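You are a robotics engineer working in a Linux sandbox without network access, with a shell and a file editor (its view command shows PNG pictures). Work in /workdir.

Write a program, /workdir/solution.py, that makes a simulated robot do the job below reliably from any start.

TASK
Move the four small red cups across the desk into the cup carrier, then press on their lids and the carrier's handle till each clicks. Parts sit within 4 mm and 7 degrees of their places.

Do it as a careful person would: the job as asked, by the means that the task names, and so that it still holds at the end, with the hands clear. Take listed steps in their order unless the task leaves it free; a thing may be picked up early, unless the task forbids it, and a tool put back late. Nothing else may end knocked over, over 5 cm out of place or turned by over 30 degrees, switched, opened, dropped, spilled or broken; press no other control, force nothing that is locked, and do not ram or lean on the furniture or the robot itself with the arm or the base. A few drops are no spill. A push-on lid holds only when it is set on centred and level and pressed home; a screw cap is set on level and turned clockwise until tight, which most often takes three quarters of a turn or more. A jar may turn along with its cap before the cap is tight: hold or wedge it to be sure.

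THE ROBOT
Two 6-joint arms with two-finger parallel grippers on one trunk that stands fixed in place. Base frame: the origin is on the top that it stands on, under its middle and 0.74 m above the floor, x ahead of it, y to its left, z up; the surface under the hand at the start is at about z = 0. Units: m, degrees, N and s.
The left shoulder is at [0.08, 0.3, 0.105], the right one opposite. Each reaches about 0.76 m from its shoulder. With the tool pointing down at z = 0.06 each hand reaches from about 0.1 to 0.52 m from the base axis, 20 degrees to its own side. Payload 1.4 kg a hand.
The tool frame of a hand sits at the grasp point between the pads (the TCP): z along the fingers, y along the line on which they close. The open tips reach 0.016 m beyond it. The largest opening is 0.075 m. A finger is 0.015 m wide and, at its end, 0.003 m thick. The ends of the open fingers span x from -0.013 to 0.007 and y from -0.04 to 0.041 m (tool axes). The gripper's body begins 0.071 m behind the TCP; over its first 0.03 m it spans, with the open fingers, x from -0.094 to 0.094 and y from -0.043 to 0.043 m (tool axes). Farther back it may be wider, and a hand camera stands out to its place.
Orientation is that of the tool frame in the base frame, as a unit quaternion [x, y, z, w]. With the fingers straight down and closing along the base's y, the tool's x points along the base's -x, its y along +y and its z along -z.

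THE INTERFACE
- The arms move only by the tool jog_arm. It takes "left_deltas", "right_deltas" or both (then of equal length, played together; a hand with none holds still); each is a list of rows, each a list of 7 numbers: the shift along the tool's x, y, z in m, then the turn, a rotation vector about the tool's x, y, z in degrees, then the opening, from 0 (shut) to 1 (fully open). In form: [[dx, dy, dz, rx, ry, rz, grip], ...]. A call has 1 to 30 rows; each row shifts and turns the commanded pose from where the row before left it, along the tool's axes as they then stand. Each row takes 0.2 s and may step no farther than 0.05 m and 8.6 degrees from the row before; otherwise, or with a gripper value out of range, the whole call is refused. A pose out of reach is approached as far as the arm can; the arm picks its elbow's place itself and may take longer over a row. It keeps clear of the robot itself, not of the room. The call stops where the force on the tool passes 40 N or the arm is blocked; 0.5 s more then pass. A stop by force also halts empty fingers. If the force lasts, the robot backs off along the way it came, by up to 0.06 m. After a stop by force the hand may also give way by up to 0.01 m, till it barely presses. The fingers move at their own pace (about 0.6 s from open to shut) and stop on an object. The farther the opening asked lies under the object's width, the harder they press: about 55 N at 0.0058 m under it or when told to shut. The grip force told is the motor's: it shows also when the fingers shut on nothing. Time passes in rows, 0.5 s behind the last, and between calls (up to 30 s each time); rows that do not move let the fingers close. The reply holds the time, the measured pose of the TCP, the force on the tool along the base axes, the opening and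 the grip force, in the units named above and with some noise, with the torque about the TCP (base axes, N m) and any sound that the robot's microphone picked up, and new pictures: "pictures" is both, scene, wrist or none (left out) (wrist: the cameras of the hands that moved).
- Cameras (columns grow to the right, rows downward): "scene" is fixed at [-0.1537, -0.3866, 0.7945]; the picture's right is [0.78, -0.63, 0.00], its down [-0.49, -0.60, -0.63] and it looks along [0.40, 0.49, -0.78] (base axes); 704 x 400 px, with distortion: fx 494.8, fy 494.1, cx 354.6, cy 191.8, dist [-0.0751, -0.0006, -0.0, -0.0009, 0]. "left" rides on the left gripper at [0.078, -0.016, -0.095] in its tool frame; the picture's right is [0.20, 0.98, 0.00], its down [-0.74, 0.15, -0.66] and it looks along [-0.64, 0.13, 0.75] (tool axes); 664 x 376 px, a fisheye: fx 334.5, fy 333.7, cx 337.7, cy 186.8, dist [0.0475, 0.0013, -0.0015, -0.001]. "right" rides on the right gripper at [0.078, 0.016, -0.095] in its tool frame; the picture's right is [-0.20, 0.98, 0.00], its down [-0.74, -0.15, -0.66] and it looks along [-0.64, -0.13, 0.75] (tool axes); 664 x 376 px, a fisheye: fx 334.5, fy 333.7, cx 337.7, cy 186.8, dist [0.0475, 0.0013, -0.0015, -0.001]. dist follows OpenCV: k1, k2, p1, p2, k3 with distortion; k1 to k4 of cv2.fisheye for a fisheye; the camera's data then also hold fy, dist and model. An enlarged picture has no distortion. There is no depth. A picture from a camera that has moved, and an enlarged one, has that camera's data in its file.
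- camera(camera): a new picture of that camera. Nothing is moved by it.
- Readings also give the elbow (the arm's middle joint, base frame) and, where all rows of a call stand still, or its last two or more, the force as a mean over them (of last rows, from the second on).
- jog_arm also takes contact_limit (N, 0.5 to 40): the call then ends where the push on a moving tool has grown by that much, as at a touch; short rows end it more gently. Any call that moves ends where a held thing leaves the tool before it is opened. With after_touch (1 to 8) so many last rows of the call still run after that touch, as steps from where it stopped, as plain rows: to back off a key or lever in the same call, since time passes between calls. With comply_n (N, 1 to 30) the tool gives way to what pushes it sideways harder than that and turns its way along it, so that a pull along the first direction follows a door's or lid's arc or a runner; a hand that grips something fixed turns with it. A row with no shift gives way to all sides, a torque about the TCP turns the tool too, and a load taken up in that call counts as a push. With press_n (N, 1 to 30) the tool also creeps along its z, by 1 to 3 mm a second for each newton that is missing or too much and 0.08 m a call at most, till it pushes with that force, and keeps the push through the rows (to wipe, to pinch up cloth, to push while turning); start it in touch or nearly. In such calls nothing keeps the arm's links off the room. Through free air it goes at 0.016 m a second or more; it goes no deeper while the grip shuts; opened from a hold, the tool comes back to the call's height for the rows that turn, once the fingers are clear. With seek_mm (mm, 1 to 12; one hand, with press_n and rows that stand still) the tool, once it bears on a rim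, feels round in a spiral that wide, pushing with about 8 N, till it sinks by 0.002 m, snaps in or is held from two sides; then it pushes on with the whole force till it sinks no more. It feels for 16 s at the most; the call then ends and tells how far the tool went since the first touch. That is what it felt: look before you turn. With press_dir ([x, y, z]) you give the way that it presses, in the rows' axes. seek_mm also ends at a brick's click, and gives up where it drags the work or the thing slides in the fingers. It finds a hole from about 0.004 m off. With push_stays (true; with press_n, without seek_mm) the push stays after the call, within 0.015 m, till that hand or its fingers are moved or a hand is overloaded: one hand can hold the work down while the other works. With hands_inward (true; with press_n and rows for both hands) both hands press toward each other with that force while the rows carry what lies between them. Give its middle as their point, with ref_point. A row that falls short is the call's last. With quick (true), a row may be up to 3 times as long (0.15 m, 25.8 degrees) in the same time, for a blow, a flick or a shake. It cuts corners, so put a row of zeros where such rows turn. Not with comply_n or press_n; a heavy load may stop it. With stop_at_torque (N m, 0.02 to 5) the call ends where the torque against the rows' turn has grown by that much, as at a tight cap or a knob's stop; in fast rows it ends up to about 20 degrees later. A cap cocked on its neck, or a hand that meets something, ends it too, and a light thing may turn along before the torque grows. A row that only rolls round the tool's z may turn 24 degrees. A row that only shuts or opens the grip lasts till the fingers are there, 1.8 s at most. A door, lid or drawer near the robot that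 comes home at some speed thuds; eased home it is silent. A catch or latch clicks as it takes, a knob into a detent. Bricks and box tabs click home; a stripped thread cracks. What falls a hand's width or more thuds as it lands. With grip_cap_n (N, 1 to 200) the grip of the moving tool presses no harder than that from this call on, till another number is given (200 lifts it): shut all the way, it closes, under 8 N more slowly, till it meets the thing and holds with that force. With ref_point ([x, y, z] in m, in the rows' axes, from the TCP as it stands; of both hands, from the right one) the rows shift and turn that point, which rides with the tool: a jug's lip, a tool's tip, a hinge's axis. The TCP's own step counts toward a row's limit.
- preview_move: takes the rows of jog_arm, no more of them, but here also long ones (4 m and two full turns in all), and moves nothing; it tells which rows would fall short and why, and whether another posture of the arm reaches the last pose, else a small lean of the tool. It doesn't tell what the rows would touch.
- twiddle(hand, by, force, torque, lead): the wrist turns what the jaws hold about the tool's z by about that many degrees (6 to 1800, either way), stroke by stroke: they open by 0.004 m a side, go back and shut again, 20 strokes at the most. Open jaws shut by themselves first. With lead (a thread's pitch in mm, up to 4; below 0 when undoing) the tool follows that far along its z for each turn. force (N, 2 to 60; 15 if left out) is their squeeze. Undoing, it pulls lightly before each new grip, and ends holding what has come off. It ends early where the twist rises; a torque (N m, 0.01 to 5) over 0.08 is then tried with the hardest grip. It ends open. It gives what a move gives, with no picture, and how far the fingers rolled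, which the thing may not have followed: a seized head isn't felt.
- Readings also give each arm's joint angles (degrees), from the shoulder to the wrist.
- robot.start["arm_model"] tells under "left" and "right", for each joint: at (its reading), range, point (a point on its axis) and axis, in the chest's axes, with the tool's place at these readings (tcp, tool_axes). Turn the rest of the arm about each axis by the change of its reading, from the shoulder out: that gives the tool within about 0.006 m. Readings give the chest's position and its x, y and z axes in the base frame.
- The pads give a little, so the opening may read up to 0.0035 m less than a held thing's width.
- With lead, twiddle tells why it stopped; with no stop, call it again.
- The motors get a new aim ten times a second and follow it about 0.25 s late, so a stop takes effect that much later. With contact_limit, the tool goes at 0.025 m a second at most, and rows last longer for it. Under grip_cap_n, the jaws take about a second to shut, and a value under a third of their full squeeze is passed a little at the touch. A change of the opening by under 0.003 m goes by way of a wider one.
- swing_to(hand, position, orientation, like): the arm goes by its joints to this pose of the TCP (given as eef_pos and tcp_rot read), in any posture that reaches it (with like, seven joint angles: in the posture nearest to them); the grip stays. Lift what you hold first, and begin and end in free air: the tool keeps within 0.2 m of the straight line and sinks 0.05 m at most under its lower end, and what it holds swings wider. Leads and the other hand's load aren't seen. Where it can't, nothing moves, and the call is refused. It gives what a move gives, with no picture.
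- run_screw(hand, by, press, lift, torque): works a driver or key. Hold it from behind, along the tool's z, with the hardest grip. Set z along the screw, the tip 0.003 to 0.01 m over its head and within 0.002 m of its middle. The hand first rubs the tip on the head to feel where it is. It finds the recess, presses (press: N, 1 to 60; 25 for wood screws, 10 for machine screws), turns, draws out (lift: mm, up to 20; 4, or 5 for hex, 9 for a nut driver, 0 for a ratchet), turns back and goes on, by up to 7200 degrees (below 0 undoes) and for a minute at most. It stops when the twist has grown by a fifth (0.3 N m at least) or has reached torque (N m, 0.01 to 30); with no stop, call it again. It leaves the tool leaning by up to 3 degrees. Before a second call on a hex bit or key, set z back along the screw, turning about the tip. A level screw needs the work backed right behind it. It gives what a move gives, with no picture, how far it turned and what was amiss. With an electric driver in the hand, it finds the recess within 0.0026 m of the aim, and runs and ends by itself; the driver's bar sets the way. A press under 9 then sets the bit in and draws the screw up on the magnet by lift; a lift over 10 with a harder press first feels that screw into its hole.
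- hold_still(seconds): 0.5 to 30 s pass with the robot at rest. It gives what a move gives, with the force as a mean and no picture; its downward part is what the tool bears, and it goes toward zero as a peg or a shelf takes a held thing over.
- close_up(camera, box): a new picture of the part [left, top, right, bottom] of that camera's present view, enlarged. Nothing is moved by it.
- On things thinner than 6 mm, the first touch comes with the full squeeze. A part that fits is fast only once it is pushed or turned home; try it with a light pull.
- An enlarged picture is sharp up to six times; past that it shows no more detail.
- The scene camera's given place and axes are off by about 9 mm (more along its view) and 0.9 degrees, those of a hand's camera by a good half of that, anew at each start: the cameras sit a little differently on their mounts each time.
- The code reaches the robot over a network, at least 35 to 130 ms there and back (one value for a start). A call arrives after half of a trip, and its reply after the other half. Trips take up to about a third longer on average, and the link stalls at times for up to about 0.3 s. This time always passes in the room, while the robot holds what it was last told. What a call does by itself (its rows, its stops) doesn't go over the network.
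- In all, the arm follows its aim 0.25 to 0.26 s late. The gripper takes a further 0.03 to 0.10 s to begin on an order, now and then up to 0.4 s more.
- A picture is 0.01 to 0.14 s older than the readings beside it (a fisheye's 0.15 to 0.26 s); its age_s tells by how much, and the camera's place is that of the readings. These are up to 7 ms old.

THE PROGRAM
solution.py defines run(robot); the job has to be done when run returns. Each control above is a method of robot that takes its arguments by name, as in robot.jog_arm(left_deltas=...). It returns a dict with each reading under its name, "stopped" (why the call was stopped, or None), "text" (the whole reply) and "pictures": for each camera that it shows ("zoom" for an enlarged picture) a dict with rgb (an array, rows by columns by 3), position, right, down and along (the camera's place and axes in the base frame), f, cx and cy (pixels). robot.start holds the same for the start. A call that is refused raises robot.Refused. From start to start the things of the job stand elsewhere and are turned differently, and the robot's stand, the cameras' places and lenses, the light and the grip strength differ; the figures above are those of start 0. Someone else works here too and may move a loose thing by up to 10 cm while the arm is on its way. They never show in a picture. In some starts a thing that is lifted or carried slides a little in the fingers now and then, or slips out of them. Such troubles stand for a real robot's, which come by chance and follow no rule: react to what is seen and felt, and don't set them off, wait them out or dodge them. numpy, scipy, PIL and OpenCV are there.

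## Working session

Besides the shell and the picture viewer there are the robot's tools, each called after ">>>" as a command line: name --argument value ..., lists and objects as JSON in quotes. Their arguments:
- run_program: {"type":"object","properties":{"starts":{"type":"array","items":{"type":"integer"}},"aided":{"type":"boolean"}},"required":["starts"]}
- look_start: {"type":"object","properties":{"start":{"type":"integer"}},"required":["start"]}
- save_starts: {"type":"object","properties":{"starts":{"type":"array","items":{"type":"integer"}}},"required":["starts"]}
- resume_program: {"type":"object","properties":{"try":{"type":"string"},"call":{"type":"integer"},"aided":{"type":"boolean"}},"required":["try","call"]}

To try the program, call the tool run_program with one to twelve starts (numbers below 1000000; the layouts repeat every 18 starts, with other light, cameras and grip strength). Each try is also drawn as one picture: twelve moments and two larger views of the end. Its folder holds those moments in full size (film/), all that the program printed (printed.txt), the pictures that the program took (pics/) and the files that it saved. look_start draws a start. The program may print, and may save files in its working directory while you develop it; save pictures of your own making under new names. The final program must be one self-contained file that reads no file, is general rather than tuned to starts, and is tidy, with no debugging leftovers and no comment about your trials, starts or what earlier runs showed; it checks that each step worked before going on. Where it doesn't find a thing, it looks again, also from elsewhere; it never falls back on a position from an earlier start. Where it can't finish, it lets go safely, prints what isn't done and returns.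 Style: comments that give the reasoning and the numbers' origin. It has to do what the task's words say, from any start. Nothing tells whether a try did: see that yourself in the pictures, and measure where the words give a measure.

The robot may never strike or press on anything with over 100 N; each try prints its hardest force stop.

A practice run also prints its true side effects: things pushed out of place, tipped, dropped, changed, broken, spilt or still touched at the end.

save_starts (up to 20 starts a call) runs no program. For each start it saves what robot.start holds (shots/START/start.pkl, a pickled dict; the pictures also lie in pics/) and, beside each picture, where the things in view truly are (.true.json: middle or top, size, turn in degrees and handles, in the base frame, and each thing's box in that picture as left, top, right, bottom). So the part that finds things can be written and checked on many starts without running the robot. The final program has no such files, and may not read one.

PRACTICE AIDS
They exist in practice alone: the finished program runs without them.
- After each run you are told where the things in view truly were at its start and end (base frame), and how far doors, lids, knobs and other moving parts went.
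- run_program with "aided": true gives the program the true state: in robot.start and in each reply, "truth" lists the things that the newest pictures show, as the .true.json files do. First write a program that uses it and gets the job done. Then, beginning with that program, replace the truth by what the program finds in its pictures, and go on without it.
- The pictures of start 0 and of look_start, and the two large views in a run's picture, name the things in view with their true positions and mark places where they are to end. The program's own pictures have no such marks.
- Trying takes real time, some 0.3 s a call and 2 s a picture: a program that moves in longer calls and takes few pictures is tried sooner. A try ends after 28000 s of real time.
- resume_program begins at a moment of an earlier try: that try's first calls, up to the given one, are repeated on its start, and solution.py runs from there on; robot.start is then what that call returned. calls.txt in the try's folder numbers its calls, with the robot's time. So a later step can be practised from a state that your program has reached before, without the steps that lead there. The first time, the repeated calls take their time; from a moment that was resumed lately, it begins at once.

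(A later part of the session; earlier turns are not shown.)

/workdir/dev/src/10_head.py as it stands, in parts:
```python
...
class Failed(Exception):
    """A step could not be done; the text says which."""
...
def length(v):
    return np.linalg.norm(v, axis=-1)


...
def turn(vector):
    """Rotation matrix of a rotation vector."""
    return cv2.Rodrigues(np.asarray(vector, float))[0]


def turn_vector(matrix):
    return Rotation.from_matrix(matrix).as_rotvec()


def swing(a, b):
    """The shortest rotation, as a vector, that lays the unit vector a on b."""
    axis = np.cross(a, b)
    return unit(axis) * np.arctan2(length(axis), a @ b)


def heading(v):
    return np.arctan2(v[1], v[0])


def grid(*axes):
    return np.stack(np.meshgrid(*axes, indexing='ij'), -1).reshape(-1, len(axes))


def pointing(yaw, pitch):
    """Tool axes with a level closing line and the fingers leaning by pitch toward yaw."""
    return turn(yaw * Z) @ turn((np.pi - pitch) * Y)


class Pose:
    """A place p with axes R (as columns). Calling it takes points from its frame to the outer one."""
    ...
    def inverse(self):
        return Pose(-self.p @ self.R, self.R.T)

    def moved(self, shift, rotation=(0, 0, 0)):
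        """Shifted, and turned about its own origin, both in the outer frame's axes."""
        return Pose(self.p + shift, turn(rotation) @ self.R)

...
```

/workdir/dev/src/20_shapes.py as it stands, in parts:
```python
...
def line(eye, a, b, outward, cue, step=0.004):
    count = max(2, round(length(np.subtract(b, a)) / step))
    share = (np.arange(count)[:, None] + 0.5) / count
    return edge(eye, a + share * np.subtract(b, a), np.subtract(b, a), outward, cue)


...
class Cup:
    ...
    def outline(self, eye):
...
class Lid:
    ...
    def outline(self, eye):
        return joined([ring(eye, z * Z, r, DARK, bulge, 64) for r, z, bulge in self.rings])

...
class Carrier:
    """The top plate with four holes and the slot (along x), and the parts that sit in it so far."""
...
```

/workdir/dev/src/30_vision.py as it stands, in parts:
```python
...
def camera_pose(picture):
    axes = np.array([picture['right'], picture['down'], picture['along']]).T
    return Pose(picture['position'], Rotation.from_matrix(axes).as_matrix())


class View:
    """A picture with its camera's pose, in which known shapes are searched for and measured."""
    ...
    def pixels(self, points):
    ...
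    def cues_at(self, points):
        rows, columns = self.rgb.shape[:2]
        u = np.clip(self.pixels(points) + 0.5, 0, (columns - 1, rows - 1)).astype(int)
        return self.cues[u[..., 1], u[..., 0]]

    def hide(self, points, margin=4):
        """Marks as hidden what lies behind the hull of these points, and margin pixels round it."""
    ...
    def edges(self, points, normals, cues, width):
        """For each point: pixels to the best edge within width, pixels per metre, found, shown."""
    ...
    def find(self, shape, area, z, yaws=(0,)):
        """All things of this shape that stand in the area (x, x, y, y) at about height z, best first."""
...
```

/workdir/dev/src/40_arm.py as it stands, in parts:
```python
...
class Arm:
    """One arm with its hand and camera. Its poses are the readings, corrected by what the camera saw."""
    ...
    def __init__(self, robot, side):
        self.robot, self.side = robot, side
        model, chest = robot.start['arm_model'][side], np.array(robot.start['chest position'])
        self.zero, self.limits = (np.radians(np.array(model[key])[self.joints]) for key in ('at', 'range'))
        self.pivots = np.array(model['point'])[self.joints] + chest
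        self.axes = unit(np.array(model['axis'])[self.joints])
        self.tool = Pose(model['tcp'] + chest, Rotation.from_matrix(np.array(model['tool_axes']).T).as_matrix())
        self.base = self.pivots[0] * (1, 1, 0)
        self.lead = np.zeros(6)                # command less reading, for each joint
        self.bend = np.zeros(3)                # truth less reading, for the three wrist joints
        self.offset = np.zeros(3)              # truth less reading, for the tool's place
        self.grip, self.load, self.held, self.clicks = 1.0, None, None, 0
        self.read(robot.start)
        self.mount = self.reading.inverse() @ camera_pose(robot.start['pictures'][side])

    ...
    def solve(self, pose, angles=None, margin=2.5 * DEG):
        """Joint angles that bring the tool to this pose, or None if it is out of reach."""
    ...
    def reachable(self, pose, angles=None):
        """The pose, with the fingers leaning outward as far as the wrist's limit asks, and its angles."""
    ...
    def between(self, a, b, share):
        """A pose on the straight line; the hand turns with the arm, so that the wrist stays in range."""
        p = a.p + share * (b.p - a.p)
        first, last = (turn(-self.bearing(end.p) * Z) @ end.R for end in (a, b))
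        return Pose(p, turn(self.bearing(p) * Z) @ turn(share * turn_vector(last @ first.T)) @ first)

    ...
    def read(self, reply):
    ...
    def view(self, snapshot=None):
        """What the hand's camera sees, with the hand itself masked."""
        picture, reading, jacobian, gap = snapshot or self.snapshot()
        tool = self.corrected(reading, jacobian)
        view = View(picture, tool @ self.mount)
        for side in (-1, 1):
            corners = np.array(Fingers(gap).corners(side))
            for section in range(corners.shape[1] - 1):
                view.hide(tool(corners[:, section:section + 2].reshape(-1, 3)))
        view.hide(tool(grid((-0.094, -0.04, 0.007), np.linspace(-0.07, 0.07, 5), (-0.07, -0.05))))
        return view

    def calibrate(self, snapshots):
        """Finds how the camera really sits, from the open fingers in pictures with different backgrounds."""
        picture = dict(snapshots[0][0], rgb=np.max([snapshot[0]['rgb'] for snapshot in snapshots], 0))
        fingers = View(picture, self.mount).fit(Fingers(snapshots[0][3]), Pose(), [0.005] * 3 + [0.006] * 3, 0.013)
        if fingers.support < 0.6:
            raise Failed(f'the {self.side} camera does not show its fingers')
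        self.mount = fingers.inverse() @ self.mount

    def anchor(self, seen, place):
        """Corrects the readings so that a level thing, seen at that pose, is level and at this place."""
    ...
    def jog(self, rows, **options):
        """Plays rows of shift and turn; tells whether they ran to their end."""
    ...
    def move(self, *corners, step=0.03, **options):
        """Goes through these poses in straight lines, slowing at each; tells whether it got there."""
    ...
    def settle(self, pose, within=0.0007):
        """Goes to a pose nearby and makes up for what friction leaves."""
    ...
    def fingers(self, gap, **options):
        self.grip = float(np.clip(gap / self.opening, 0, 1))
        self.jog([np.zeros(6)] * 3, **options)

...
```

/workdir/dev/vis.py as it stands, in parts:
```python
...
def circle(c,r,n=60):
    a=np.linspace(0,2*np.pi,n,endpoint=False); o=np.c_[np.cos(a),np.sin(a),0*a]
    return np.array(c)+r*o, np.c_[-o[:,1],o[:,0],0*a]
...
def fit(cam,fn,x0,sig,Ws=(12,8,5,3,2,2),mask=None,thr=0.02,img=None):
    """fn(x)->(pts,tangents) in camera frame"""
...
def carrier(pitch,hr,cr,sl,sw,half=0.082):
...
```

View /workdir/dev/a.png

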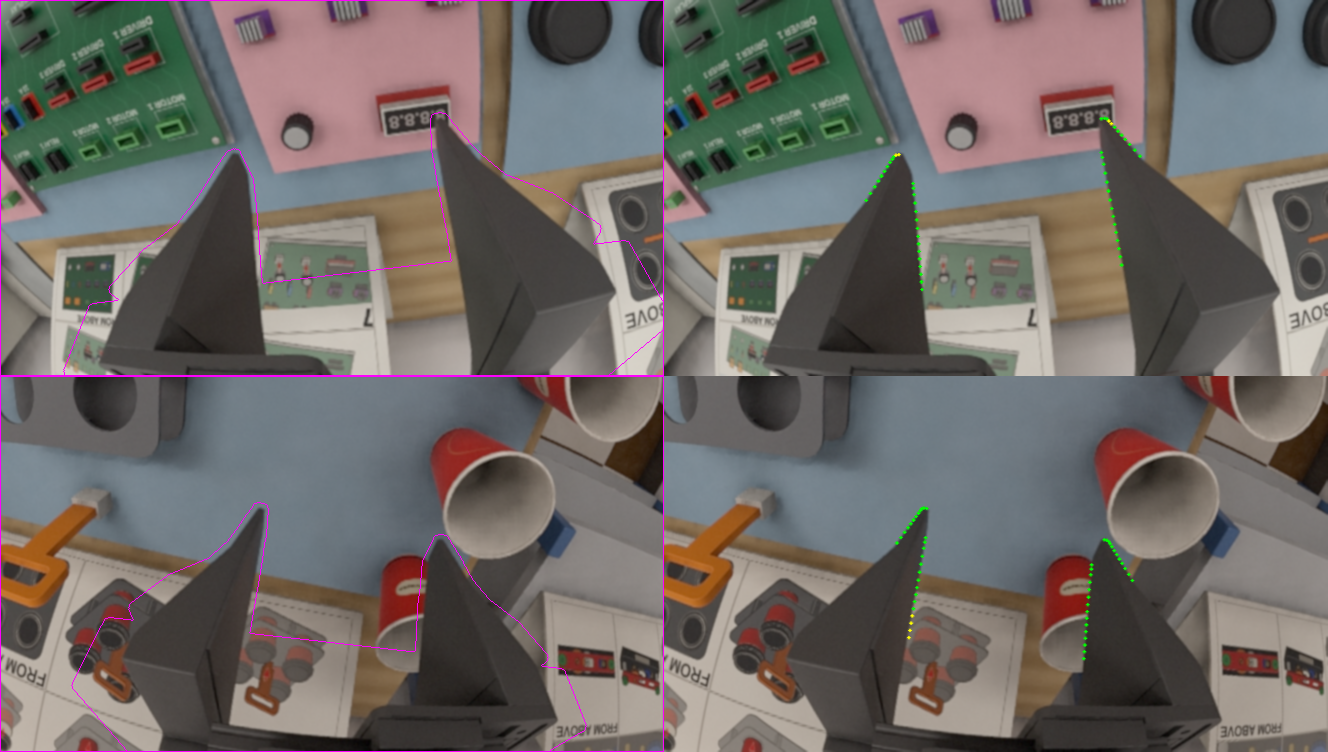

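```bash
cd /workdir/dev/src
sed -i 's/np.linspace(-0.07, 0.07, 5), (-0.07, -0.05))))/np.linspace(-0.07, 0.07, 5), (-0.08, -0.069))))/' 40_arm.py
cat > 50_desk.py <<'EOF'
# ---------------------------------------------------------------------------------------- desk

class Desk:
    """What is known of the things on the desk, and the ways and grasps that keep clear of them."""
    area = (-0.02, 0.62, -0.30, 0.58)          # what the arms can reach of it: x, x, y, y
    mast = (0, 0, 0.055, 1.0)                  # the robot's own post: x, y, radius, top

    def __init__(self):
        self.carrier, self.at = Carrier(), None
        self.loose = {CUP: [], LID: [], HANDLE: []}

    def leaflet(self, points):
        """Distance to the leaflet, a sloping board 0.42 m wide whose foot is 0.21 m behind the carrier."""
        before = (self.at.p[0] + 0.21 + 0.5 * points[..., 2] - points[..., 0]) * 0.89
        return np.maximum(before, np.abs(points[..., 1] - self.at.p[1] - 0.015) - 0.22)

    def may_hold(self, point):
        """Whether a loose thing can stand there: not in the carrier, on the post or in the leaflet's print."""
        return (np.abs(self.at.inverse()(point)[:2]).max() > self.carrier.radius + 0.012
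                and length(point[:2]) > self.mast[2] + 0.015 and self.leaflet(point * (1, 1, 0)) > 0)

    def note(self, view, shape, area=None, trusted=True):
        """Enters the things of this shape that the view shows, and returns them."""
        yaws = np.arange(0, 180, 20) * DEG if shape is HANDLE else (0,)
        found = [pose for pose in view.find(shape, area or self.area, MAT, yaws) if self.may_hold(pose.p)]
        for pose in found:
            same = [old for old in self.loose[shape] if length((old.p - pose.p)[:2]) < 0.045]
            if trusted or not same:
                self.loose[shape] = [old for old in self.loose[shape] if old not in same] + [pose]
        return found

    def forget(self, shape, point):
        self.loose[shape] = [old for old in self.loose[shape] if length((old.p - point)[:2]) > 0.045]

    def posts(self, without=None):
        """Everything in the way as upright cylinders (x, y, radius, top), but for what stands at a point."""
        things = [(shape, pose) for shape, poses in self.loose.items() for pose in poses]
        posts = [self.mast]
        if self.at:
            things += [(shape, self.at @ Pose(place)) for shape, place in self.carrier.parts]
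            posts += [(*p[:2], 0.04, MAT + self.carrier.height) for p in self.at(grid(*[(-0.047, 0, 0.047)] * 2, (0,)))]
        for shape, pose in things:
            if without is not None and length((pose.p - without)[:2]) < 0.03:
                continue
            if isinstance(shape, Handle):
                posts += [(*p[:2], 0.008, pose.p[2] + shape.height) for p in pose(grid(np.linspace(-0.03, 0.03, 7), (0,), (0,)))]
            else:
                posts.append((*pose.p[:2], shape.radius, pose.p[2] + shape.height))
        return np.array(posts)

    def clearance(self, points, without=None):
        posts = self.posts(without)
        beside = length(points[:, None, :2] - posts[:, :2]) - posts[:, 2]
        above = points[:, 2:] - posts[:, 3]
        gaps = np.where((beside > 0) & (above > 0), np.hypot(beside, above), np.maximum(beside, above))
        return min(gaps.min(), self.leaflet(points).min()) if self.at else gaps.min()

    def route(self, arm, goal):
        """Corners of a way up, across and down to the goal: the shortest that clears everything by 0.02 m."""
        start, cloud, options = arm.pose, arm.cloud(arm.gap), []
        middle = arm.between(start, goal, 0.5)
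        outward = turn(arm.bearing(middle.p) * Z) @ X
        for top in np.arange(max(start.p[2], goal.p[2]), 0.235, 0.02):
            for bow in (0, -0.05, -0.1, 0.05):
                corners = [start, middle.moved(bow * outward), goal] if bow else [start, goal]
                try:
                    corners = [arm.reachable(pose.moved((top - pose.p[2]) * Z), arm.angles)[0] for pose in corners]
                except Failed:
                    continue
                legs = list(zip(corners, corners[1:]))
                poses = [arm.between(a, b, share) for a, b in legs for share in np.linspace(0, 1, 13)]
                clear = min(self.clearance(pose(cloud)) for pose in poses)
                cost = sum(length(b.p - a.p) for a, b in legs) + 2 * top + 30 * max(0.02 - clear, 0)
                options.append((cost, corners))
                if clear >= 0.02:
                    break
            if options and clear >= 0.02:
                break
        if not options:
            raise Failed(f'the {arm.side} hand has no way to {goal.p.round(3)}')
        corners = min(options, key=lambda option: option[0])[1]
        # A rise or a descent of a few millimetres is made on the way across.
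        return corners[int(corners[0].p[2] - start.p[2] < 0.004):-1] + [corners[-1]] * int(
            corners[-1].p[2] - goal.p[2] > 0.004) + [goal]

    def grasp(self, arm, shape, thing):
        """The best way for this arm to hold a cup or a lid: (clearance, tool pose in the thing's frame)."""
        cloud, options = arm.cloud(arm.opening), []
        upright = upright_frame(thing)
        for pitch, aside in grid((10, 15, 20, 25), np.arange(-90, 91, 15)):
            yaw = arm.bearing(thing.p) + aside * DEG
            hold = pinch(shape, yaw, pitch * DEG)
            tool = upright @ hold
            clear = min(self.clearance(tool(cloud) + rise * Z, thing.p) for rise in (0, 0.03))
            # On a lid that lies aslant the closing line should be level, or a finger lands on the mat.
            slant = abs(tool.R[2, 1]) / DEG
            cost = pitch / 5 + abs(aside) / 30 + slant / 2 - 1000 * min(clear, 0.015)
            options.append((cost, clear, hold))
        for _, clear, hold in sorted(options, key=lambda option: option[0]):
            if all(arm.solve((upright @ hold).moved(rise * Z), arm.angles) is not None for rise in (0, 0.03)):
                return clear, hold
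        return -1, None


def upright_frame(thing):
    """A round thing's pose without its spin, which the camera cannot see and the hand need not follow."""
    return Pose(thing.p, turn(swing(Z, thing.R[:, 2])))


def pinch(shape, yaw, pitch):
    """The tool's pose in the frame of a cup or a lid that it holds."""
    if shape is CUP:
        # The rim is the widest part; it lies 18 mm above the fingertips, in the middle of the pads.
        point, height = np.array([-0.005, 0, -0.002]), CUP.height
    else:
        # The skirt is only 6 mm high, so the tips' lowest corner goes to within 1 mm of the desk.
        point, height = np.array([0.001, 0, 0.013]), 0.001 + 0.003 * np.cos(pitch) + 0.0055 * np.sin(pitch)
    axes = pointing(yaw, pitch)
    return Pose(height * Z - axes @ point, axes)


EOF
cat > 60_job.py <<'EOF'
# ----------------------------------------------------------------------------------------- job

class Lost(Exception):
    """The thing in hand or in sight is no longer there."""


class Job:
    high = 0.18                                # the fingertips pass over the handle, the tallest thing
    grip_force = {CUP: 12, LID: 30, HANDLE: 200}

    def __init__(self, robot):
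        self.robot, self.desk = robot, Desk()
        self.left, self.right = Arm(robot, 'left'), Arm(robot, 'right')
        self.lid_seat = CUP.height - 0.005

    # Looking about.

    def lookout(self, arm, bearing, aside=0, radius=0.18):
        """A high pose near the arm's base, from where its camera sees outward over the desk."""
        p = arm.base + radius * turn(bearing * DEG * Z) @ X + self.high * Z
        return Pose(p, pointing((bearing + aside) * DEG, 10 * DEG))

    def go(self, arm, goal):
        if not arm.move(*self.desk.route(arm, goal)):
            self.check_load(arm)

    def park(self, arm):
        self.go(arm, self.lookout(arm, 25 if arm is self.left else -25, radius=0.22))

    def wake(self, arm, bearings):
        """Looks in these directions, calibrates the camera on the way, and returns the snapshots."""
        snapshots = [(self.robot.start['pictures'][arm.side], arm.reading, arm.jacobian, arm.gap)]
        for bearing in bearings:
            self.go(arm, self.lookout(arm, bearing))
            arm.jog([np.zeros(6)])
            snapshots.append(arm.snapshot())
        arm.calibrate(snapshots)
        return snapshots[1:]

    def find_carrier(self, view):
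        found = view.find(self.desk.carrier, (0.15, 0.5, -0.12, 0.38), MAT, np.arange(-45, 45, 6) * DEG)
        if not found:
            return None
        # The plate looks the same every quarter turn; only the slot tells which way it lies.
        quarters = [found[0] @ Pose(R=turn(quarter * np.pi / 2 * Z)) for quarter in (0, 1)]
        top = self.desk.carrier.height
        return max(quarters, key=lambda pose: view.cues_at(pose(grid((-0.0055, 0.0055), (0,), (top,))))[:, DARK].sum())

    def survey(self):
        desk, left = self.desk, self.left
        for arm in (left, self.right):
            arm.move(arm.pose.moved((self.high - arm.pose.p[2]) * Z - 0.02 * X))
        self.park(self.right)
        snapshots = self.wake(left, (20, -10, -40))
        seen = self.find_carrier(left.view(snapshots[-1]))
        if not seen:
            raise Failed('the carrier was not found')
        desk.at = left.anchor(seen, np.array([np.nan, np.nan, MAT]))
        for snapshot in snapshots:
            view = left.view(snapshot)
            for shape in desk.loose:
                desk.note(view, shape)
        self.glance()

    def glance(self):
        """Adds what the fixed camera shows; the carrier in its picture tells how far off it sits."""
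        desk, picture = self.desk, self.robot.start['pictures']['scene']
        corners = View(picture, camera_pose(picture)).pixels(grid(desk.area[:2], desk.area[2:], (0, 0.1)))
        size = picture['rgb'].shape[1::-1]
        box = np.r_[np.clip(corners.min(0), 0, size), np.clip(corners.max(0), 0, size)]
        picture = self.robot.close_up(camera='scene', box=[int(side) for side in box])['pictures']['zoom']
        view = View(picture, camera_pose(picture))
        seen = view.fit(desk.carrier, desk.at, (0.03, 0.03, 0.002, 0.005, 0.005, 0.05), 0.045)
        if seen.support > 0.6:
            view.pose = view.pose.moved(desk.at.p - seen.p)
            for shape in desk.loose:
                desk.note(view, shape, trusted=False)

    def look_again(self, shape):
        """Looks for a thing of this shape from one place after another, until one is known."""
        for bearing, aside, radius in ((-40, 0, 0.18), (0, 0, 0.18), (-65, 0, 0.18), (35, 0, 0.18), (30, -80, 0.25),
                                       (-30, 80, 0.25), (-35, -70, 0.3)):
            if self.desk.loose[shape]:
                return
            self.go(self.left, self.lookout(self.left, bearing, aside, radius))
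            self.desk.note(self.left.view(), shape)
            if not self.desk.loose[shape]:
                self.glance()
        if not self.desk.loose[shape]:
            raise Failed(f'no loose {shape.name} was found')

    def sight(self, arm, shape, thing):
        """Goes to where the camera sees the thing well, and returns where it is now."""
        outward = turn(arm.bearing(thing.p) * Z) @ X
        p = thing.p * (1, 1, 0) - 0.05 * outward + (0.07 + MAT + shape.height) * Z
        self.go(arm, Pose(p, pointing(arm.bearing(thing.p), 10 * DEG)))
        view = arm.view()
        area = (thing.p[0] - 0.13, thing.p[0] + 0.13, thing.p[1] - 0.13, thing.p[1] + 0.13)
        self.desk.forget(shape, thing.p)
        found = self.desk.note(view, shape, area)
        if not found:
            raise Lost
        return min(found, key=lambda pose: length(pose.p - thing.p))

    # Taking.

    def follow(self, arm, shape, thing, search):
        """The thing's pose in a new picture."""
        now = arm.view().fit(shape, thing, (0.006, 0.006, 0.004, 0.04, 0.04, 0.04), search)
        if now.support < 0.55:
            self.desk.forget(shape, thing.p)
            raise Lost
        return now

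    def take(self, arm, shape, thing, hold):
        """Brings the open fingers down round the thing in steps, looking before each, and lifts it."""
        frame = (lambda pose: pose) if shape is HANDLE else upright_frame
        depth = {CUP: 0.018, LID: 0.016, HANDLE: 0.055}[shape]      # of the fingertips below the thing's top
        self.go(arm, (frame(thing) @ hold).moved((depth + 0.025) * Z))
        thing = self.follow(arm, shape, thing, 0.014)
        arm.settle((frame(thing) @ hold).moved((depth + 0.004) * Z), 0.0015)
        thing = self.follow(arm, shape, thing, 0.008)
        arm.settle(frame(thing) @ hold)
        thing = self.follow(arm, shape, thing, 0.005)
        if length((frame(thing) @ hold).p - arm.pose.p) > 0.0015:
            arm.settle(frame(thing) @ hold)
        arm.held = arm.pose.inverse() @ frame(thing)
        arm.fingers(0, grip_cap_n=self.grip_force[shape])
        arm.jog([np.zeros(6)] * 3)
        arm.load = shape
        self.desk.forget(shape, thing.p)
        arm.move(arm.pose.moved(0.025 * Z), step=0.012)
        self.check_load(arm)
        self.inspect(arm)

    def check_load(self, arm):
        if arm.load and abs(arm.gap - (2 * arm.load.half if arm.load is HANDLE else 2 * arm.load.radius) + 0.002) > 0.005:
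            raise Lost

    def inspect(self, arm):
        """Measures how the load sits in the fingers; returns the view with the load masked."""
        self.check_load(arm)
        view, tool, shape = arm.view(), arm.pose, arm.load
        # Between flat pads it stays centred; it can slide along them and swing about the closing line.
        seen = view.fit(shape, tool @ arm.held, (0.003, 0.002, 0.003, 0.02, 0.06, 0.02), 0.006, tool.R)
        arm.held = tool.inverse() @ seen
        view.hide(view.outline(shape, seen)[0])
        return view

    # Placing.

    def carry(self, arm, place):
        """The tool pose at which the round load stands upright at this place, turned no more than needed."""
        load = arm.pose @ arm.held
        return Pose(place.p, turn(swing(load.R[:, 2], place.R[:, 2])) @ load.R) @ arm.held.inverse()

    def approach(self, arm, place):
        """Like carry, with the hand turned about the load to where it has most room."""
        options, cloud = [], arm.cloud(arm.gap + 0.012)
        level = self.carry(arm, place)
        for aside in np.arange(-45, 46, 15):
            spin = turn((arm.bearing(place.p) + aside * DEG - heading(-level.R[:, 0])) * Z)
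            tool = Pose(place.p + spin @ (level.p - place.p), spin @ level.R)
            if arm.solve(tool.moved(0.03 * Z), arm.angles) is not None:
                hand = tool(cloud[:-24])
                options.append((abs(aside) / 30 - 1000 * min(self.desk.clearance(hand, place.p), 0.012), tool))
        return min(options, key=lambda option: option[0])[1] if options else level

    def track(self, view, search):
        """Measures the carrier anew."""
        desk = self.desk
        seen = view.fit(desk.carrier, desk.at, (0.006, 0.006, 0.005, 0.012, 0.012, 0.025), search)
        if seen.support < 0.5:
            raise Failed('the carrier is not where it was')
        desk.at = seen

    def release(self, arm, width):
        arm.fingers(arm.gap + width)
        arm.load = None

    def put_cup(self, hole):
        arm, desk = self.left, self.desk
        entry = desk.carrier.height - hole[2]
        self.go(arm, self.approach(arm, desk.at @ Pose(hole)).moved((entry + 0.025) * Z))
        for gap, search in ((0.008, 0.014), (0.004, 0.005), (0.004, 0.004), (0.004, 0.004)):
            self.track(self.inspect(arm), search)
            aim = self.carry(arm, desk.at @ Pose(hole + (entry + gap) * Z))
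            if length((aim.p - arm.pose.p)[:2]) < 0.001 and search < 0.01:
                break
            arm.settle(aim)
        arm.move(self.carry(arm, desk.at @ Pose(hole + 0.003 * Z)), step=0.008)
        self.track(self.inspect(arm), 0.004)
        self.release(arm, 0.014)
        desk.carrier.parts.append((CUP, hole))
        arm.move(arm.pose.moved(0.04 * Z), step=0.015)
        arm.fingers(arm.opening)
        self.track(arm.view(), 0.006)

    def put_lid(self, hole):
        arm, desk = self.left, self.desk
        rim = hole + CUP.height * Z
        self.go(arm, self.approach(arm, desk.at @ Pose(rim)).moved(0.035 * Z))
        for gap, search in ((0.012, 0.014), (0.004, 0.005), (0.004, 0.004), (0.004, 0.004)):
            self.track(self.inspect(arm), search)
            aim = self.carry(arm, desk.at @ Pose(rim + gap * Z))
            if length((aim.p - arm.pose.p)[:2]) < 0.0007 and search < 0.005:
                break
            arm.settle(aim, 0.0005)
        arm.move(self.carry(arm, desk.at @ Pose(rim - 0.003 * Z)), step=0.004)
        for force in (5, 10, 18):
            self.inspect(arm)
            clicks = arm.clicks
            arm.jog([np.zeros(6)] * 8, press_n=force, press_dir=list(-arm.pose.R[2]))
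            if arm.clicks > clicks:
                break
        self.inspect(arm)
        self.release(arm, 0.012)
        desk.carrier.parts.append((LID, hole + self.lid_seat * Z))
        arm.move(arm.pose.moved(0.04 * Z), step=0.015)
        arm.fingers(arm.opening)
        view = arm.view()
        self.track(view, 0.006)
        view.fit(LID, desk.at @ Pose(hole + self.lid_seat * Z), [0.005] * 3 + [0.1] * 3, 0.005)

    def fetch(self, shape):
        desk, arm = self.desk, self.left
        self.look_again(shape)
        thing = min(desk.loose[shape], key=lambda pose: length(pose.p - arm.base))
        thing = self.sight(arm, shape, thing)
        clear, hold = desk.grasp(arm, shape, thing)
        self.take(arm, shape, thing, hold)

    def run(self):
        self.survey()
        desk = self.desk
        holes = sorted(desk.carrier.holes, key=lambda hole: length(desk.at(hole) - self.left.base))
        for hole in holes[::-1]:
            self.fetch(CUP)
            self.put_cup(hole)
        for hole in holes[:2]:
            self.fetch(LID)
            self.put_lid(hole)
        self.park(self.left)


def run(robot):
    Job(robot).run()
EOF
cd ..; cat > debug.py <<'EOF'


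# ---- development wrapper ----
import pickle as _pk, traceback as _tb, sys as _sys, time as _time
_f = open('log.txt', 'w'); _V = []; _N = [0]; _JOB = []
def _fmt(x): return str(np.round(x, 1).tolist()).replace(' ', '') if isinstance(x, np.ndarray) else str(x)
def P(*a): print(*map(_fmt, a), file=_f, flush=True)
def _who(n=2):
    out = []; f = _sys._getframe(n)
    while f and len(out) < 3:
        nm = f.f_code.co_name
        if nm[0] not in '_<' and nm not in ('jog', 'snapshot', 'run'): out.append(nm)
        f = f.f_back
    return '<'.join(out)
class _Proxy:
    def __init__(s, r): s._r = r; s.start = r.start; s.Refused = r.Refused
    def __getattr__(s, name):
        def _call(**k):
            r = getattr(s._r, name)(**k); _N[0] += 1
            side = 'right' if 'right_deltas' in k or k.get('camera') == 'right' else 'left'
            extra = [l for l in r['text'].split('\n') if l and not l.startswith(('left_', 'right_', 'chest', 'time', 'left joints', 'right joints'))]
            if name == 'jog_arm':
                P(f'#{_N[0]}', r['time'], side[0], _who(), f'n{len(k[side + "_deltas"])}', np.array(r[side + '_eef_pos']) * 1e3, 'F', np.array(r[side + '_contact_force']), 'gap %.1f %.0fN' % (r[side + '_finger_gap'] * 1e3, r[side + '_gripper_force']),
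                  *[f'{a}={b}' for a, b in k.items() if not a.endswith(('deltas', 'dir'))], r['stopped'] or '', *extra)
            elif extra: P(f'#{_N[0]}', name, *extra)
            return r
        return _call
_vi = View.__init__
def _init(s, picture, pose):
    _vi(s, picture, pose); s.n = _N[0]; s.pic = picture; s.fits = []; _flush(); _V.append(s)
View.__init__ = _init
_fit = View.fit
def _myfit(s, shape, guess, spread, search=0.0, axes=np.eye(3)):
    p = _fit(s, shape, guess, spread, search, axes); w = _who()
    if not w.startswith('find') or p.support > shape.support:
        P(f'   v{s.n}', w, type(shape).__name__, p.p * 1e3, 'd', (p.p - guess.p) * 1e3, 'tilt', swing(Z, p.R[:, 2])[:2] / DEG, 'yaw %.1f' % (heading(p.R[:, 0]) / DEG), 'sup %.2f seen %.2f' % (p.support, p.seen), 'sd', p.spread[:3] * 1e3)
        Pn, Nn, Cn = s.outline(shape, p); off, sc, found, shown = s.edges(Pn, Nn, Cn, 2)
        s.fits.append((type(shape).__name__, p.p, p.R, s.pixels(Pn)[shown], (found & (np.abs(off) < 1))[shown], guess.p, guess.R))
    return p
View.fit = _myfit
_DUMP = []
def _flush():
    while _V:
        v = _V.pop(0)
        if not v.fits and not v.n: continue
        _DUMP.append(dict(n=v.n, pic={k: x for k, x in v.pic.items() if k != 'rgb'}, jpg=cv2.imencode('.png', v.pic['rgb'])[1], p=v.pose.p, R=v.pose.R, fits=v.fits, hidden=np.packbits(v.cues[..., HIDDEN] > 0)))
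_mv = Arm.move
def _move(s, *c, **k):
    ok = _mv(s, *c, **k); e = c[-1]
    P('      err', (s.pose.p - e.p) * 1e3, 'rot', turn_vector(s.pose.R @ e.R.T) / DEG, 'ok' if ok else 'STOP'); return ok
Arm.move = _move
_ji = Job.__init__
def _jinit(s, robot): _ji(s, robot); _JOB.append(s)
Job.__init__ = _jinit
_run = run
def run(robot):
    t = _time.process_time()
    try: _run(_Proxy(robot))
    except BaseException: P(_tb.format_exc()); print(_tb.format_exc()[-600:])
    finally:
        _flush(); _pk.dump(_DUMP, open('views.pkl', 'wb'))
        for a in (_JOB[0].left, _JOB[0].right): P(a.side, 'bend', a.bend / DEG, 'offset', a.offset * 1e3, 'mount', a.mount.p * 1e3, 'clicks', a.clicks)
        P('cpu', round(_time.process_time() - t), 'calls', _N[0])
EOF
cat > build.sh <<'EOF'
#!/bin/bash
cd /workdir; cat dev/src/[0-9]*.py "$@" > solution.py; python3 -c "import ast;ast.parse(open('solution.py').read())"
EOF
cat > show.py <<'EOF'
# usage: show.py run scale cols n n n ...   (n = call number; optional crop n:x0,y0,x1,y1)
import sys,pickle,glob,cv2,numpy as np
run=glob.glob(f'/workdir/runs/{int(sys.argv[1]):03d}_*')[0]; k=float(sys.argv[2]); cols=int(sys.argv[3]); D=pickle.load(open(run+'/views.pkl','rb')); ims=[]
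for a in sys.argv[4:]:
    raw=a.endswith('r'); n,*c=a.rstrip('r').split(':'); vs=[v for v in D if v['n']==int(n)]
    for v in vs:
        im=cv2.imdecode(v['jpg'],1)[...,::-1]; h,w=im.shape[:2]; x0,y0,x1,y1=map(int,c[0].split(',')) if c else (0,0,w,h); z=k*min(664/(x1-x0),376/(y1-y0))
        im=cv2.resize(im[y0:y1,x0:x1],None,fx=z,fy=z,interpolation=cv2.INTER_CUBIC); im=(255*(im/255.)**0.65).astype(np.uint8)
        for f in ([] if raw else v['fits']):
            for u,g in zip(f[3],f[4]):
                cv2.circle(im,tuple(int(t) for t in ((u-(x0,y0)+0.5)*z-0.5)*8),8,(0,255,0) if g else (0,255,255),-1,cv2.LINE_AA,3)
        o=np.zeros((int(376*k)+2,int(664*k)+2,3),np.uint8); o[:im.shape[0],:im.shape[1]]=im; cv2.putText(o,n,(4,16),0,0.6,(255,0,255),2); ims.append(o)
while len(ims)%cols: ims.append(np.zeros_like(ims[0]))
cv2.imwrite('/workdir/dev/a.png',np.vstack([np.hstack(ims[i:i+cols]) for i in range(0,len(ims),cols)]))
EOF
chmod +x build.sh; ./build.sh dev/debug.py
```

```text
(no output)
```

>>> run_program --starts '[13]'

```text
start 13: the program ran to its end; ended at 9 s after 6 calls; force stops 0; side effects: none; picture: runs/009_start13/film.png
truly, at the start (base frame, m): small red cup middle [0.38, 0.321, 0.048], turned 8.0 degrees; small red cup middle [0.388, 0.192, 0.048], turned -120.0 degrees; small red cup middle [0.287, 0.224, 0.048], turned 90.0 degrees; small red cup middle [0.195, 0.21, 0.048], turned 85.0 degrees; small black lid middle [0.34, -0.1, 0.018], turned -90.0 degrees; small black lid middle [0.312, -0.198, 0.018], turned -113.0 degrees; small black lid middle [0.225, -0.103, 0.018], turned -90.0 degrees; small black lid middle [0.218, -0.196, 0.018], turned -90.0 degrees; carrier handle middle [0.415, 0.045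, 0.071], turned -90.0 degrees; display module middle [0.38, -0.305, 0.022], turned -90.0 degrees; encoder knob middle [0.38, -0.38, 0.028], turned -90.0 degrees; driver module middle [0.31, -0.281, 0.024], turned -90.0 degrees; driver module middle [0.31, -0.334, 0.024], turned -90.0 degrees; driver module middle [0.31, -0.387, 0.024], turned -90.0 degrees; plug-in relay middle [0.24, -0.3, 0.033], turned -90.0 degrees; plug-in relay middle [0.24, -0.375, 0.033], turned -90.0 degrees
truly, at the end (base frame, m): small red cup middle [0.38, 0.321, 0.048], turned 8.0 degrees; small red cup middle [0.388, 0.192, 0.048], turned -120.0 degrees; small red cup middle [0.287, 0.224, 0.048], turned 90.0 degrees; small red cup middle [0.195, 0.21, 0.048], turned 85.0 degrees; small black lid middle [0.34, -0.1, 0.018], turned -90.0 degrees; small black lid middle [0.312, -0.198, 0.018], turned -113.0 degrees; small black lid middle [0.225, -0.103, 0.018], turned -90.0 degrees; small black lid middle [0.218, -0.196, 0.018], turned -90.0 degrees; carrier handle middle [0.415, 0.045, 0.071], turned -90.0 degrees; plug-in relay middle [0.24, -0.375, 0.033], turned -90.0 degrees; driver module middle [0.31, -0.387, 0.024], turned -90.0 degrees; plug-in relay middle [0.24, -0.3, 0.033], turned -90.0 degrees; driver module middle [0.31, -0.334, 0.024], turned -90.0 degrees; encoder knob middle [0.38, -0.38, 0.028], turned -90.0 degrees; driver module middle [0.31, -0.281, 0.024], turned -90.0 degrees; display module middle [0.38, -0.305, 0.022], turned -90.0 degrees
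hots = self.wake(left, (20, -10, -40))
  File "solution.py", line 757, in wake
    snapshots.append(arm.snapshot())
                     ~~~~~~~~~~~~^^
  File "solution.py", line 497, in snapshot
    reply = self.read(self.robot.camera(camera=self.side))
  File "solution.py", line 485, in read
    self.reading = Pose(value('eef_pos'), Rotation.from_quat(value('tcp_rot')).as_matrix())
                        ~~~~~^^^^^^^^^^^
  File "solution.py", line 484, in value
    return np.array(reply[f'{self.side}_{name}'], float)
                    ~~~~~^^^^^^^^^^^^^^^^^^^^^^^
KeyError: 'left_eef_pos'
```

```bash
cd /workdir/dev; python3 - <<'EOF'
s=open('src/40_arm.py').read()
s=s.replace("        self.mount = self.reading.inverse() @ camera_pose(robot.start['pictures'][side])","        self.mount = self.given_mount = self.reading.inverse() @ camera_pose(robot.start['pictures'][side])")
s=s.replace("""        reply = self.read(self.robot.camera(camera=self.side))
        return reply['pictures'][self.side], self.reading, self.jacobian, self.gap""","""        picture = self.robot.camera(camera=self.side)['pictures'][self.side]
        self.reading = camera_pose(picture) @ self.given_mount.inverse()
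        return picture, self.reading, self.jacobian, self.gap""")
open('src/40_arm.py','w').write(s)
EOF
./build.sh dev/debug.py
```

```text
(no output)
```

>>> run_program --starts '[13]'

```text
start 13: the program ran to its end; ended at 46 s after 31 calls; force stops 0; side effects: cups cup2 is still touched; picture: runs/010_start13/film.png
truly, at the start (base frame, m): small red cup middle [0.38, 0.321, 0.048], turned 8.0 degrees; small red cup middle [0.388, 0.192, 0.048], turned -120.0 degrees; small red cup middle [0.287, 0.224, 0.048], turned 90.0 degrees; small red cup middle [0.195, 0.21, 0.048], turned 85.0 degrees; small black lid middle [0.34, -0.1, 0.018], turned -90.0 degrees; small black lid middle [0.312, -0.198, 0.018], turned -113.0 degrees; small black lid middle [0.225, -0.103, 0.018], turned -90.0 degrees; small black lid middle [0.218, -0.196, 0.018], turned -90.0 degrees; carrier handle middle [0.415, 0.045, 0.071], turned -90.0 degrees; display module middle [0.38, -0.305, 0.022], turned -90.0 degrees; encoder knob middle [0.38, -0.38, 0.028], turned -90.0 degrees; driver module middle [0.31, -0.281, 0.024], turned -90.0 degrees; driver module middle [0.31, -0.334, 0.024], turned -90.0 degrees; driver module middle [0.31, -0.387, 0.024], turned -90.0 degrees; plug-in relay middle [0.24, -0.3, 0.033], turned -90.0 degrees; plug-in relay middle [0.24, -0.375, 0.033], turned -90.0 degrees
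truly, at the end (base frame, m): small red cup middle [0.38, 0.321, 0.048], turned 8.0 degrees; small red cup middle [0.388, 0.192, 0.048], turned -120.0 degrees; small red cup middle [0.288, 0.224, 0.074], turned 89.0 degrees; small red cup middle [0.195, 0.21, 0.048], turned 85.0 degrees; small black lid middle [0.34, -0.1, 0.018], turned -90.0 degrees; small black lid middle [0.312, -0.198, 0.018], turned -113.0 degrees; small black lid middle [0.225, -0.103, 0.018], turned -90.0 degrees; small black lid middle [0.218, -0.196, 0.018], turned -90.0 degrees; carrier handle middle [0.415, 0.045, 0.071], turned -90.0 degrees; plug-in relay middle [0.24, -0.375, 0.033], turned -90.0 degrees; driver module middle [0.31, -0.387, 0.024], turned -90.0 degrees; plug-in relay middle [0.24, -0.3, 0.033], turned -90.0 degrees; driver module middle [0.31, -0.334, 0.024], turned -90.0 degrees; encoder knob middle [0.38, -0.38, 0.028], turned -90.0 degrees; cup practice board middle [0.31, 0.06, 0.015], turned -90.0 degrees; cup carrier middle [0.275, 0.045, 0.029], turned -90.0 degrees
Traceback (most recent call last):
  File "solution.py", line 1027, in run
    try: _run(_Proxy(robot))
         ~~~~^^^^^^^^^^^^^^^
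  File "solution.py", line 969, in run
    Job(robot).run()
    ~~~~~~~~~~~~~~^^
  File "solution.py", line 960, in run
    self.fetch(CUP)
    ~~~~~~~~~~^^^^^
  File "solution.py", line 953, in fetch
    self.take(arm, shape, thing, hold)
    ~~~~~~~~~^^^^^^^^^^^^^^^^^^^^^^^^^
  File "solution.py", line 855, in take
    self.check_load(arm)
    ~~~~~~~~~~~~~~~^^^^^
  File "solution.py", line 860, in check_load
    raise Lost
<run_path>.Lost
```

```bash
cd /workdir; f=$(ls -d runs/* | tail -1); wc -l $f/log.txt; head -90 $f/log.txt | cut -c1-190
```

```text
94 runs/010_start13/log.txt
#1 1.6 l move<survey n5 [378.3,294.5,180.4] F [2.2,0.7,-1.7] gap 75.2 0N 
      err [0.7,-0.7,0.4] rot [-0.1,-7.3,-0.1] ok
#2 3.2 r move<survey n5 [379.2,-294.4,180.6] F [3.0,-0.4,-0.7] gap 75.2 0N 
      err [1.4,0.5,0.6] rot [0.2,-7.6,0.1] ok
#3 5.6 r move<go<park n9 [258.5,-393.5,180.7] F [3.0,-0.5,3.0] gap 75.2 0N 
      err [-0.7,-0.4,0.7] rot [-0.2,-0.2,-0.1] ok
#4 8.0 l move<go<wake n9 [226.2,361.2,180.6] F [4.6,0.1,2.9] gap 75.2 0N 
      err [-2.7,-0.3,0.6] rot [0.1,-0.1,0.3] ok
#5 8.8 l wake<survey n1 [226.1,361.2,180.6] F [3.6,-0.1,3.9] gap 75.2 0N 
#6 camera taken
#7 11.5 l move<go<wake n10 [238.8,269.5,178.4] F [-3.8,2.6,-5.1] gap 75.2 0N 
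      err [1.7,0.9,-1.6] rot [-0.0,0.4,-1.0] ok
#8 12.3 l wake<survey n1 [238.8,269.5,178.5] F [-3.5,2.5,-3.7] gap 75.2 0N 
#9 camera taken
#10 15.0 l move<go<wake n10 [198.8,182.3,178.6] F [-1.6,3.7,-3.7] gap 75.2 0N 
      err [1.1,-1.9,-1.4] rot [-0.2,-0.2,1.1] ok
#11 15.8 l wake<survey n1 [198.8,182.1,178.6] F [-1.9,3.6,-4.4] gap 75.2 0N 
#12 camera taken
   v12 calibrate<wake<survey Fingers [0.9,0.0,-0.2] d [0.9,0.0,-0.2] tilt [0.0,-0.0] yaw 0.0 sup 0.98 seen 1.00 sd [0.2,0.1,0.4]
   v12 find<find_carrier<survey Carrier [279.1,53.8,2.6] d [5.1,-6.2,-7.4] tilt [1.7,0.1] yaw -1.2 sup 0.88 seen 0.84 sd [0.5,0.6,0.6]
   v12 find<note<survey Cup [385.1,192.3,5.0] d [5.1,0.3,-5.0] tilt [0.5,-0.2] yaw -0.0 sup 0.71 seen 1.00 sd [1.4,0.8,1.1]
   v12 find<note<survey Cup [283.8,226.1,6.7] d [-0.2,-1.9,-3.3] tilt [0.7,0.5] yaw 0.0 sup 0.98 seen 0.56 sd [1.7,0.8,1.3]
   v12 find<note<survey Cup [377.0,322.1,8.6] d [5.0,2.1,-1.4] tilt [1.0,-0.2] yaw 0.0 sup 0.95 seen 0.54 sd [1.6,0.4,1.8]
   v12 find<note<survey Cup [288.2,228.6,9.6] d [4.2,0.6,-0.4] tilt [0.7,0.2] yaw 0.0 sup 0.95 seen 0.96 sd [0.6,0.4,0.6]
   v12 find<note<survey Cup [383.2,323.6,11.2] d [-0.8,3.6,1.2] tilt [1.0,-0.6] yaw -0.0 sup 0.96 seen 0.65 sd [1.4,0.5,1.3]
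   v12 find<note<survey Cup [389.9,194.0,8.5] d [5.9,-2.0,-1.5] tilt [0.4,-0.7] yaw -0.0 sup 0.70 seen 0.70 sd [2.9,0.9,1.9]
   v12 find<note<survey Lid [298.7,-178.5,11.4] d [-1.3,-2.5,1.4] tilt [2.7,1.3] yaw 0.0 sup 1.00 seen 0.39 sd [3.2,7.7,4.5]
   v12 find<note<survey Handle [405.1,54.0,11.0] d [1.1,2.0,1.0] tilt [0.7,-0.7] yaw 98.3 sup 0.94 seen 0.28 sd [6.3,5.4,3.7]
   v12 find<note<survey Cup [389.9,322.8,12.3] d [1.9,-1.2,2.3] tilt [0.1,-0.8] yaw -0.0 sup 0.96 seen 1.00 sd [1.1,0.5,0.7]
   v12 find<note<survey Cup [294.5,227.8,11.8] d [-1.5,3.8,1.8] tilt [0.3,-0.4] yaw -0.0 sup 0.93 seen 0.92 sd [0.8,0.3,0.7]
   v12 find<note<survey Lid [227.8,-101.5,6.2] d [-0.2,-1.5,-3.8] tilt [0.7,0.3] yaw 0.0 sup 0.84 seen 1.00 sd [0.9,2.7,1.9]
   v12 find<note<survey Lid [218.9,-195.6,5.8] d [-1.1,-7.6,-4.2] tilt [0.8,0.1] yaw 0.0 sup 0.94 seen 1.00 sd [1.0,3.9,2.2]
   v12 find<note<survey Handle [422.7,43.3,10.7] d [-1.3,-0.7,0.7] tilt [-0.4,-0.5] yaw 87.1 sup 0.94 seen 1.00 sd [3.5,2.2,1.6]
#13 close_up 1.00 times; it has an f, cx and cy of its own
   v13 glance<survey Carrier [248.7,35.4,8.0] d [-30.6,-13.3,-2.0] tilt [-0.2,0.1] yaw 89.9 sup 0.60 seen 1.00 sd [1.2,1.2,1.9]
#14 28.4 l move<go<sight n10 [245.1,242.8,154.5] F [3.2,-2.0,3.9] gap 75.2 0N 
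      err [-1.6,0.3,2.0] rot [-0.3,-0.3,-0.0] ok
#15 camera taken
   v15 find<note<sight Cup [292.4,228.8,10.5] d [3.8,-1.1,0.5] tilt [0.5,-0.3] yaw -0.0 sup 0.96 seen 1.00 sd [0.5,0.3,0.4]
   v15 find<note<sight Cup [394.8,194.6,9.8] d [6.3,-3.3,-0.2] tilt [0.3,-1.2] yaw -0.0 sup 0.69 seen 1.00 sd [1.5,0.6,0.9]
   v15 find<note<sight Cup [387.8,323.7,11.6] d [3.2,-2.1,1.6] tilt [0.1,-0.8] yaw 0.0 sup 0.95 seen 0.39 sd [2.5,1.0,2.9]
#16 30.6 l move<go<take n6 [288.2,227.7,124.5] F [4.5,-0.6,2.3] gap 75.2 0N 
      err [0.6,-1.8,1.4] rot [-0.1,-0.1,-0.2] ok
#17 camera taken
   v17 follow<take<fetch Cup [292.3,227.7,9.9] d [-0.1,-1.1,-0.6] tilt [0.5,-0.2] yaw -0.0 sup 0.93 seen 1.00 sd [0.4,0.3,0.3]
#18 32.1 l move<settle<take n4 [286.9,228.3,99.3] F [0.2,1.4,2.9] gap 75.2 0N 
      err [-0.7,-0.1,-2.2] rot [0.2,0.4,-0.1] ok
#19 33.1 l move<settle<take n2 [288.4,229.4,104.0] F [0.1,-1.5,-4.1] gap 75.2 0N 
      err [0.8,1.0,2.5] rot [0.0,-0.3,0.3] ok
#20 34.1 l move<settle<take n2 [287.5,226.4,100.1] F [0.4,0.9,2.9] gap 75.2 0N 
      err [-0.1,-2.0,-1.4] rot [-0.1,0.2,-0.1] ok
#21 camera taken
   v21 follow<take<fetch Cup [289.5,227.5,9.5] d [-2.7,-0.1,-0.3] tilt [0.5,0.2] yaw 0.0 sup 0.95 seen 1.00 sd [0.3,0.2,0.2]
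#22 35.7 l move<settle<take n4 [286.7,229.7,79.3] F [-0.9,-0.8,3.9] gap 75.2 0N 
      err [1.2,1.4,0.1] rot [0.1,-0.2,0.1] ok
#23 36.7 l move<settle<take n2 [283.8,227.3,78.2] F [1.5,1.6,1.4] gap 75.2 0N 
      err [-1.7,-1.0,-1.0] rot [0.2,0.3,-0.2] ok
#24 37.6 l move<settle<take n2 [287.9,229.2,80.6] F [0.5,-1.4,-3.1] gap 75.2 0N 
      err [2.4,0.9,1.4] rot [-0.1,-0.5,0.3] ok
#25 camera taken
   v25 follow<take<fetch Cup [290.0,228.3,9.8] d [0.4,0.8,0.3] tilt [0.4,0.1] yaw 0.0 sup 0.94 seen 0.95 sd [0.3,0.2,0.2]
#26 38.8 l move<settle<take n2 [282.9,229.4,80.8] F [5.9,-1.3,1.0] gap 75.2 0N 
      err [-2.9,0.3,1.3] rot [0.0,-0.1,-0.1] ok
#27 39.8 l move<settle<take n2 [287.1,229.3,77.8] F [-5.0,0.0,-2.1] gap 75.2 0N 
      err [1.3,0.2,-1.7] rot [0.1,0.0,0.2] ok
#28 40.8 l move<settle<take n2 [285.0,228.8,79.4] F [-0.5,0.5,-3.7] gap 75.2 0N 
      err [-0.8,-0.3,-0.1] rot [0.1,0.2,-0.2] ok
#29 43.4 l fingers<take<fetch n3 [284.7,228.4,81.4] F [1.9,0.5,-0.1] gap 49.2 9N grip_cap_n=12 
#30 44.6 l take<fetch n3 [284.8,228.3,81.6] F [1.8,-0.2,-0.6] gap 49.2 9N 
#31 46.2 l move<take<fetch n5 [285.5,228.2,106.2] F [0.1,0.7,-3.8] gap 49.2 9N 
      err [0.7,-0.1,-0.4] rot [-0.0,-0.1,0.0] ok
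Traceback (most recent call last):
  File "solution.py", line 1027, in run
    try: _run(_Proxy(robot))
         ~~~~^^^^^^^^^^^^^^^
  File "solution.py", line 969, in run
    Job(robot).run()
    ~~~~~~~~~~~~~~^^
  File "solution.py", line 960, in run
    self.fetch(CUP)
    ~~~~~~~~~~^^^^^
  File "solution.py", line 953, in fetch
    self.take(arm, shape, thing, hold)
    ~~~~~~~~~^^^^^^^^^^^^^^^^^^^^^^^^^
  File "solution.py", line 855, in take
    self.check_load(arm)
    ~~~~~~~~~~~~~~~^^^^^
  File "solution.py", line 860, in check_load
    raise Lost
<run_path>.Lost
```

```bash
cd /workdir; python3 dev/show.py 10 0.9 3 12 15 21 25; ls runs/010_start13/film
```

```text
00_0s.png
01_6s.png
02_6s.png
03_12s.png
04_26s.png
05_26s.png
06_32s.png
07_32s.png
08_38s.png
09_43s.png
10_43s.png
11_46s.png
```

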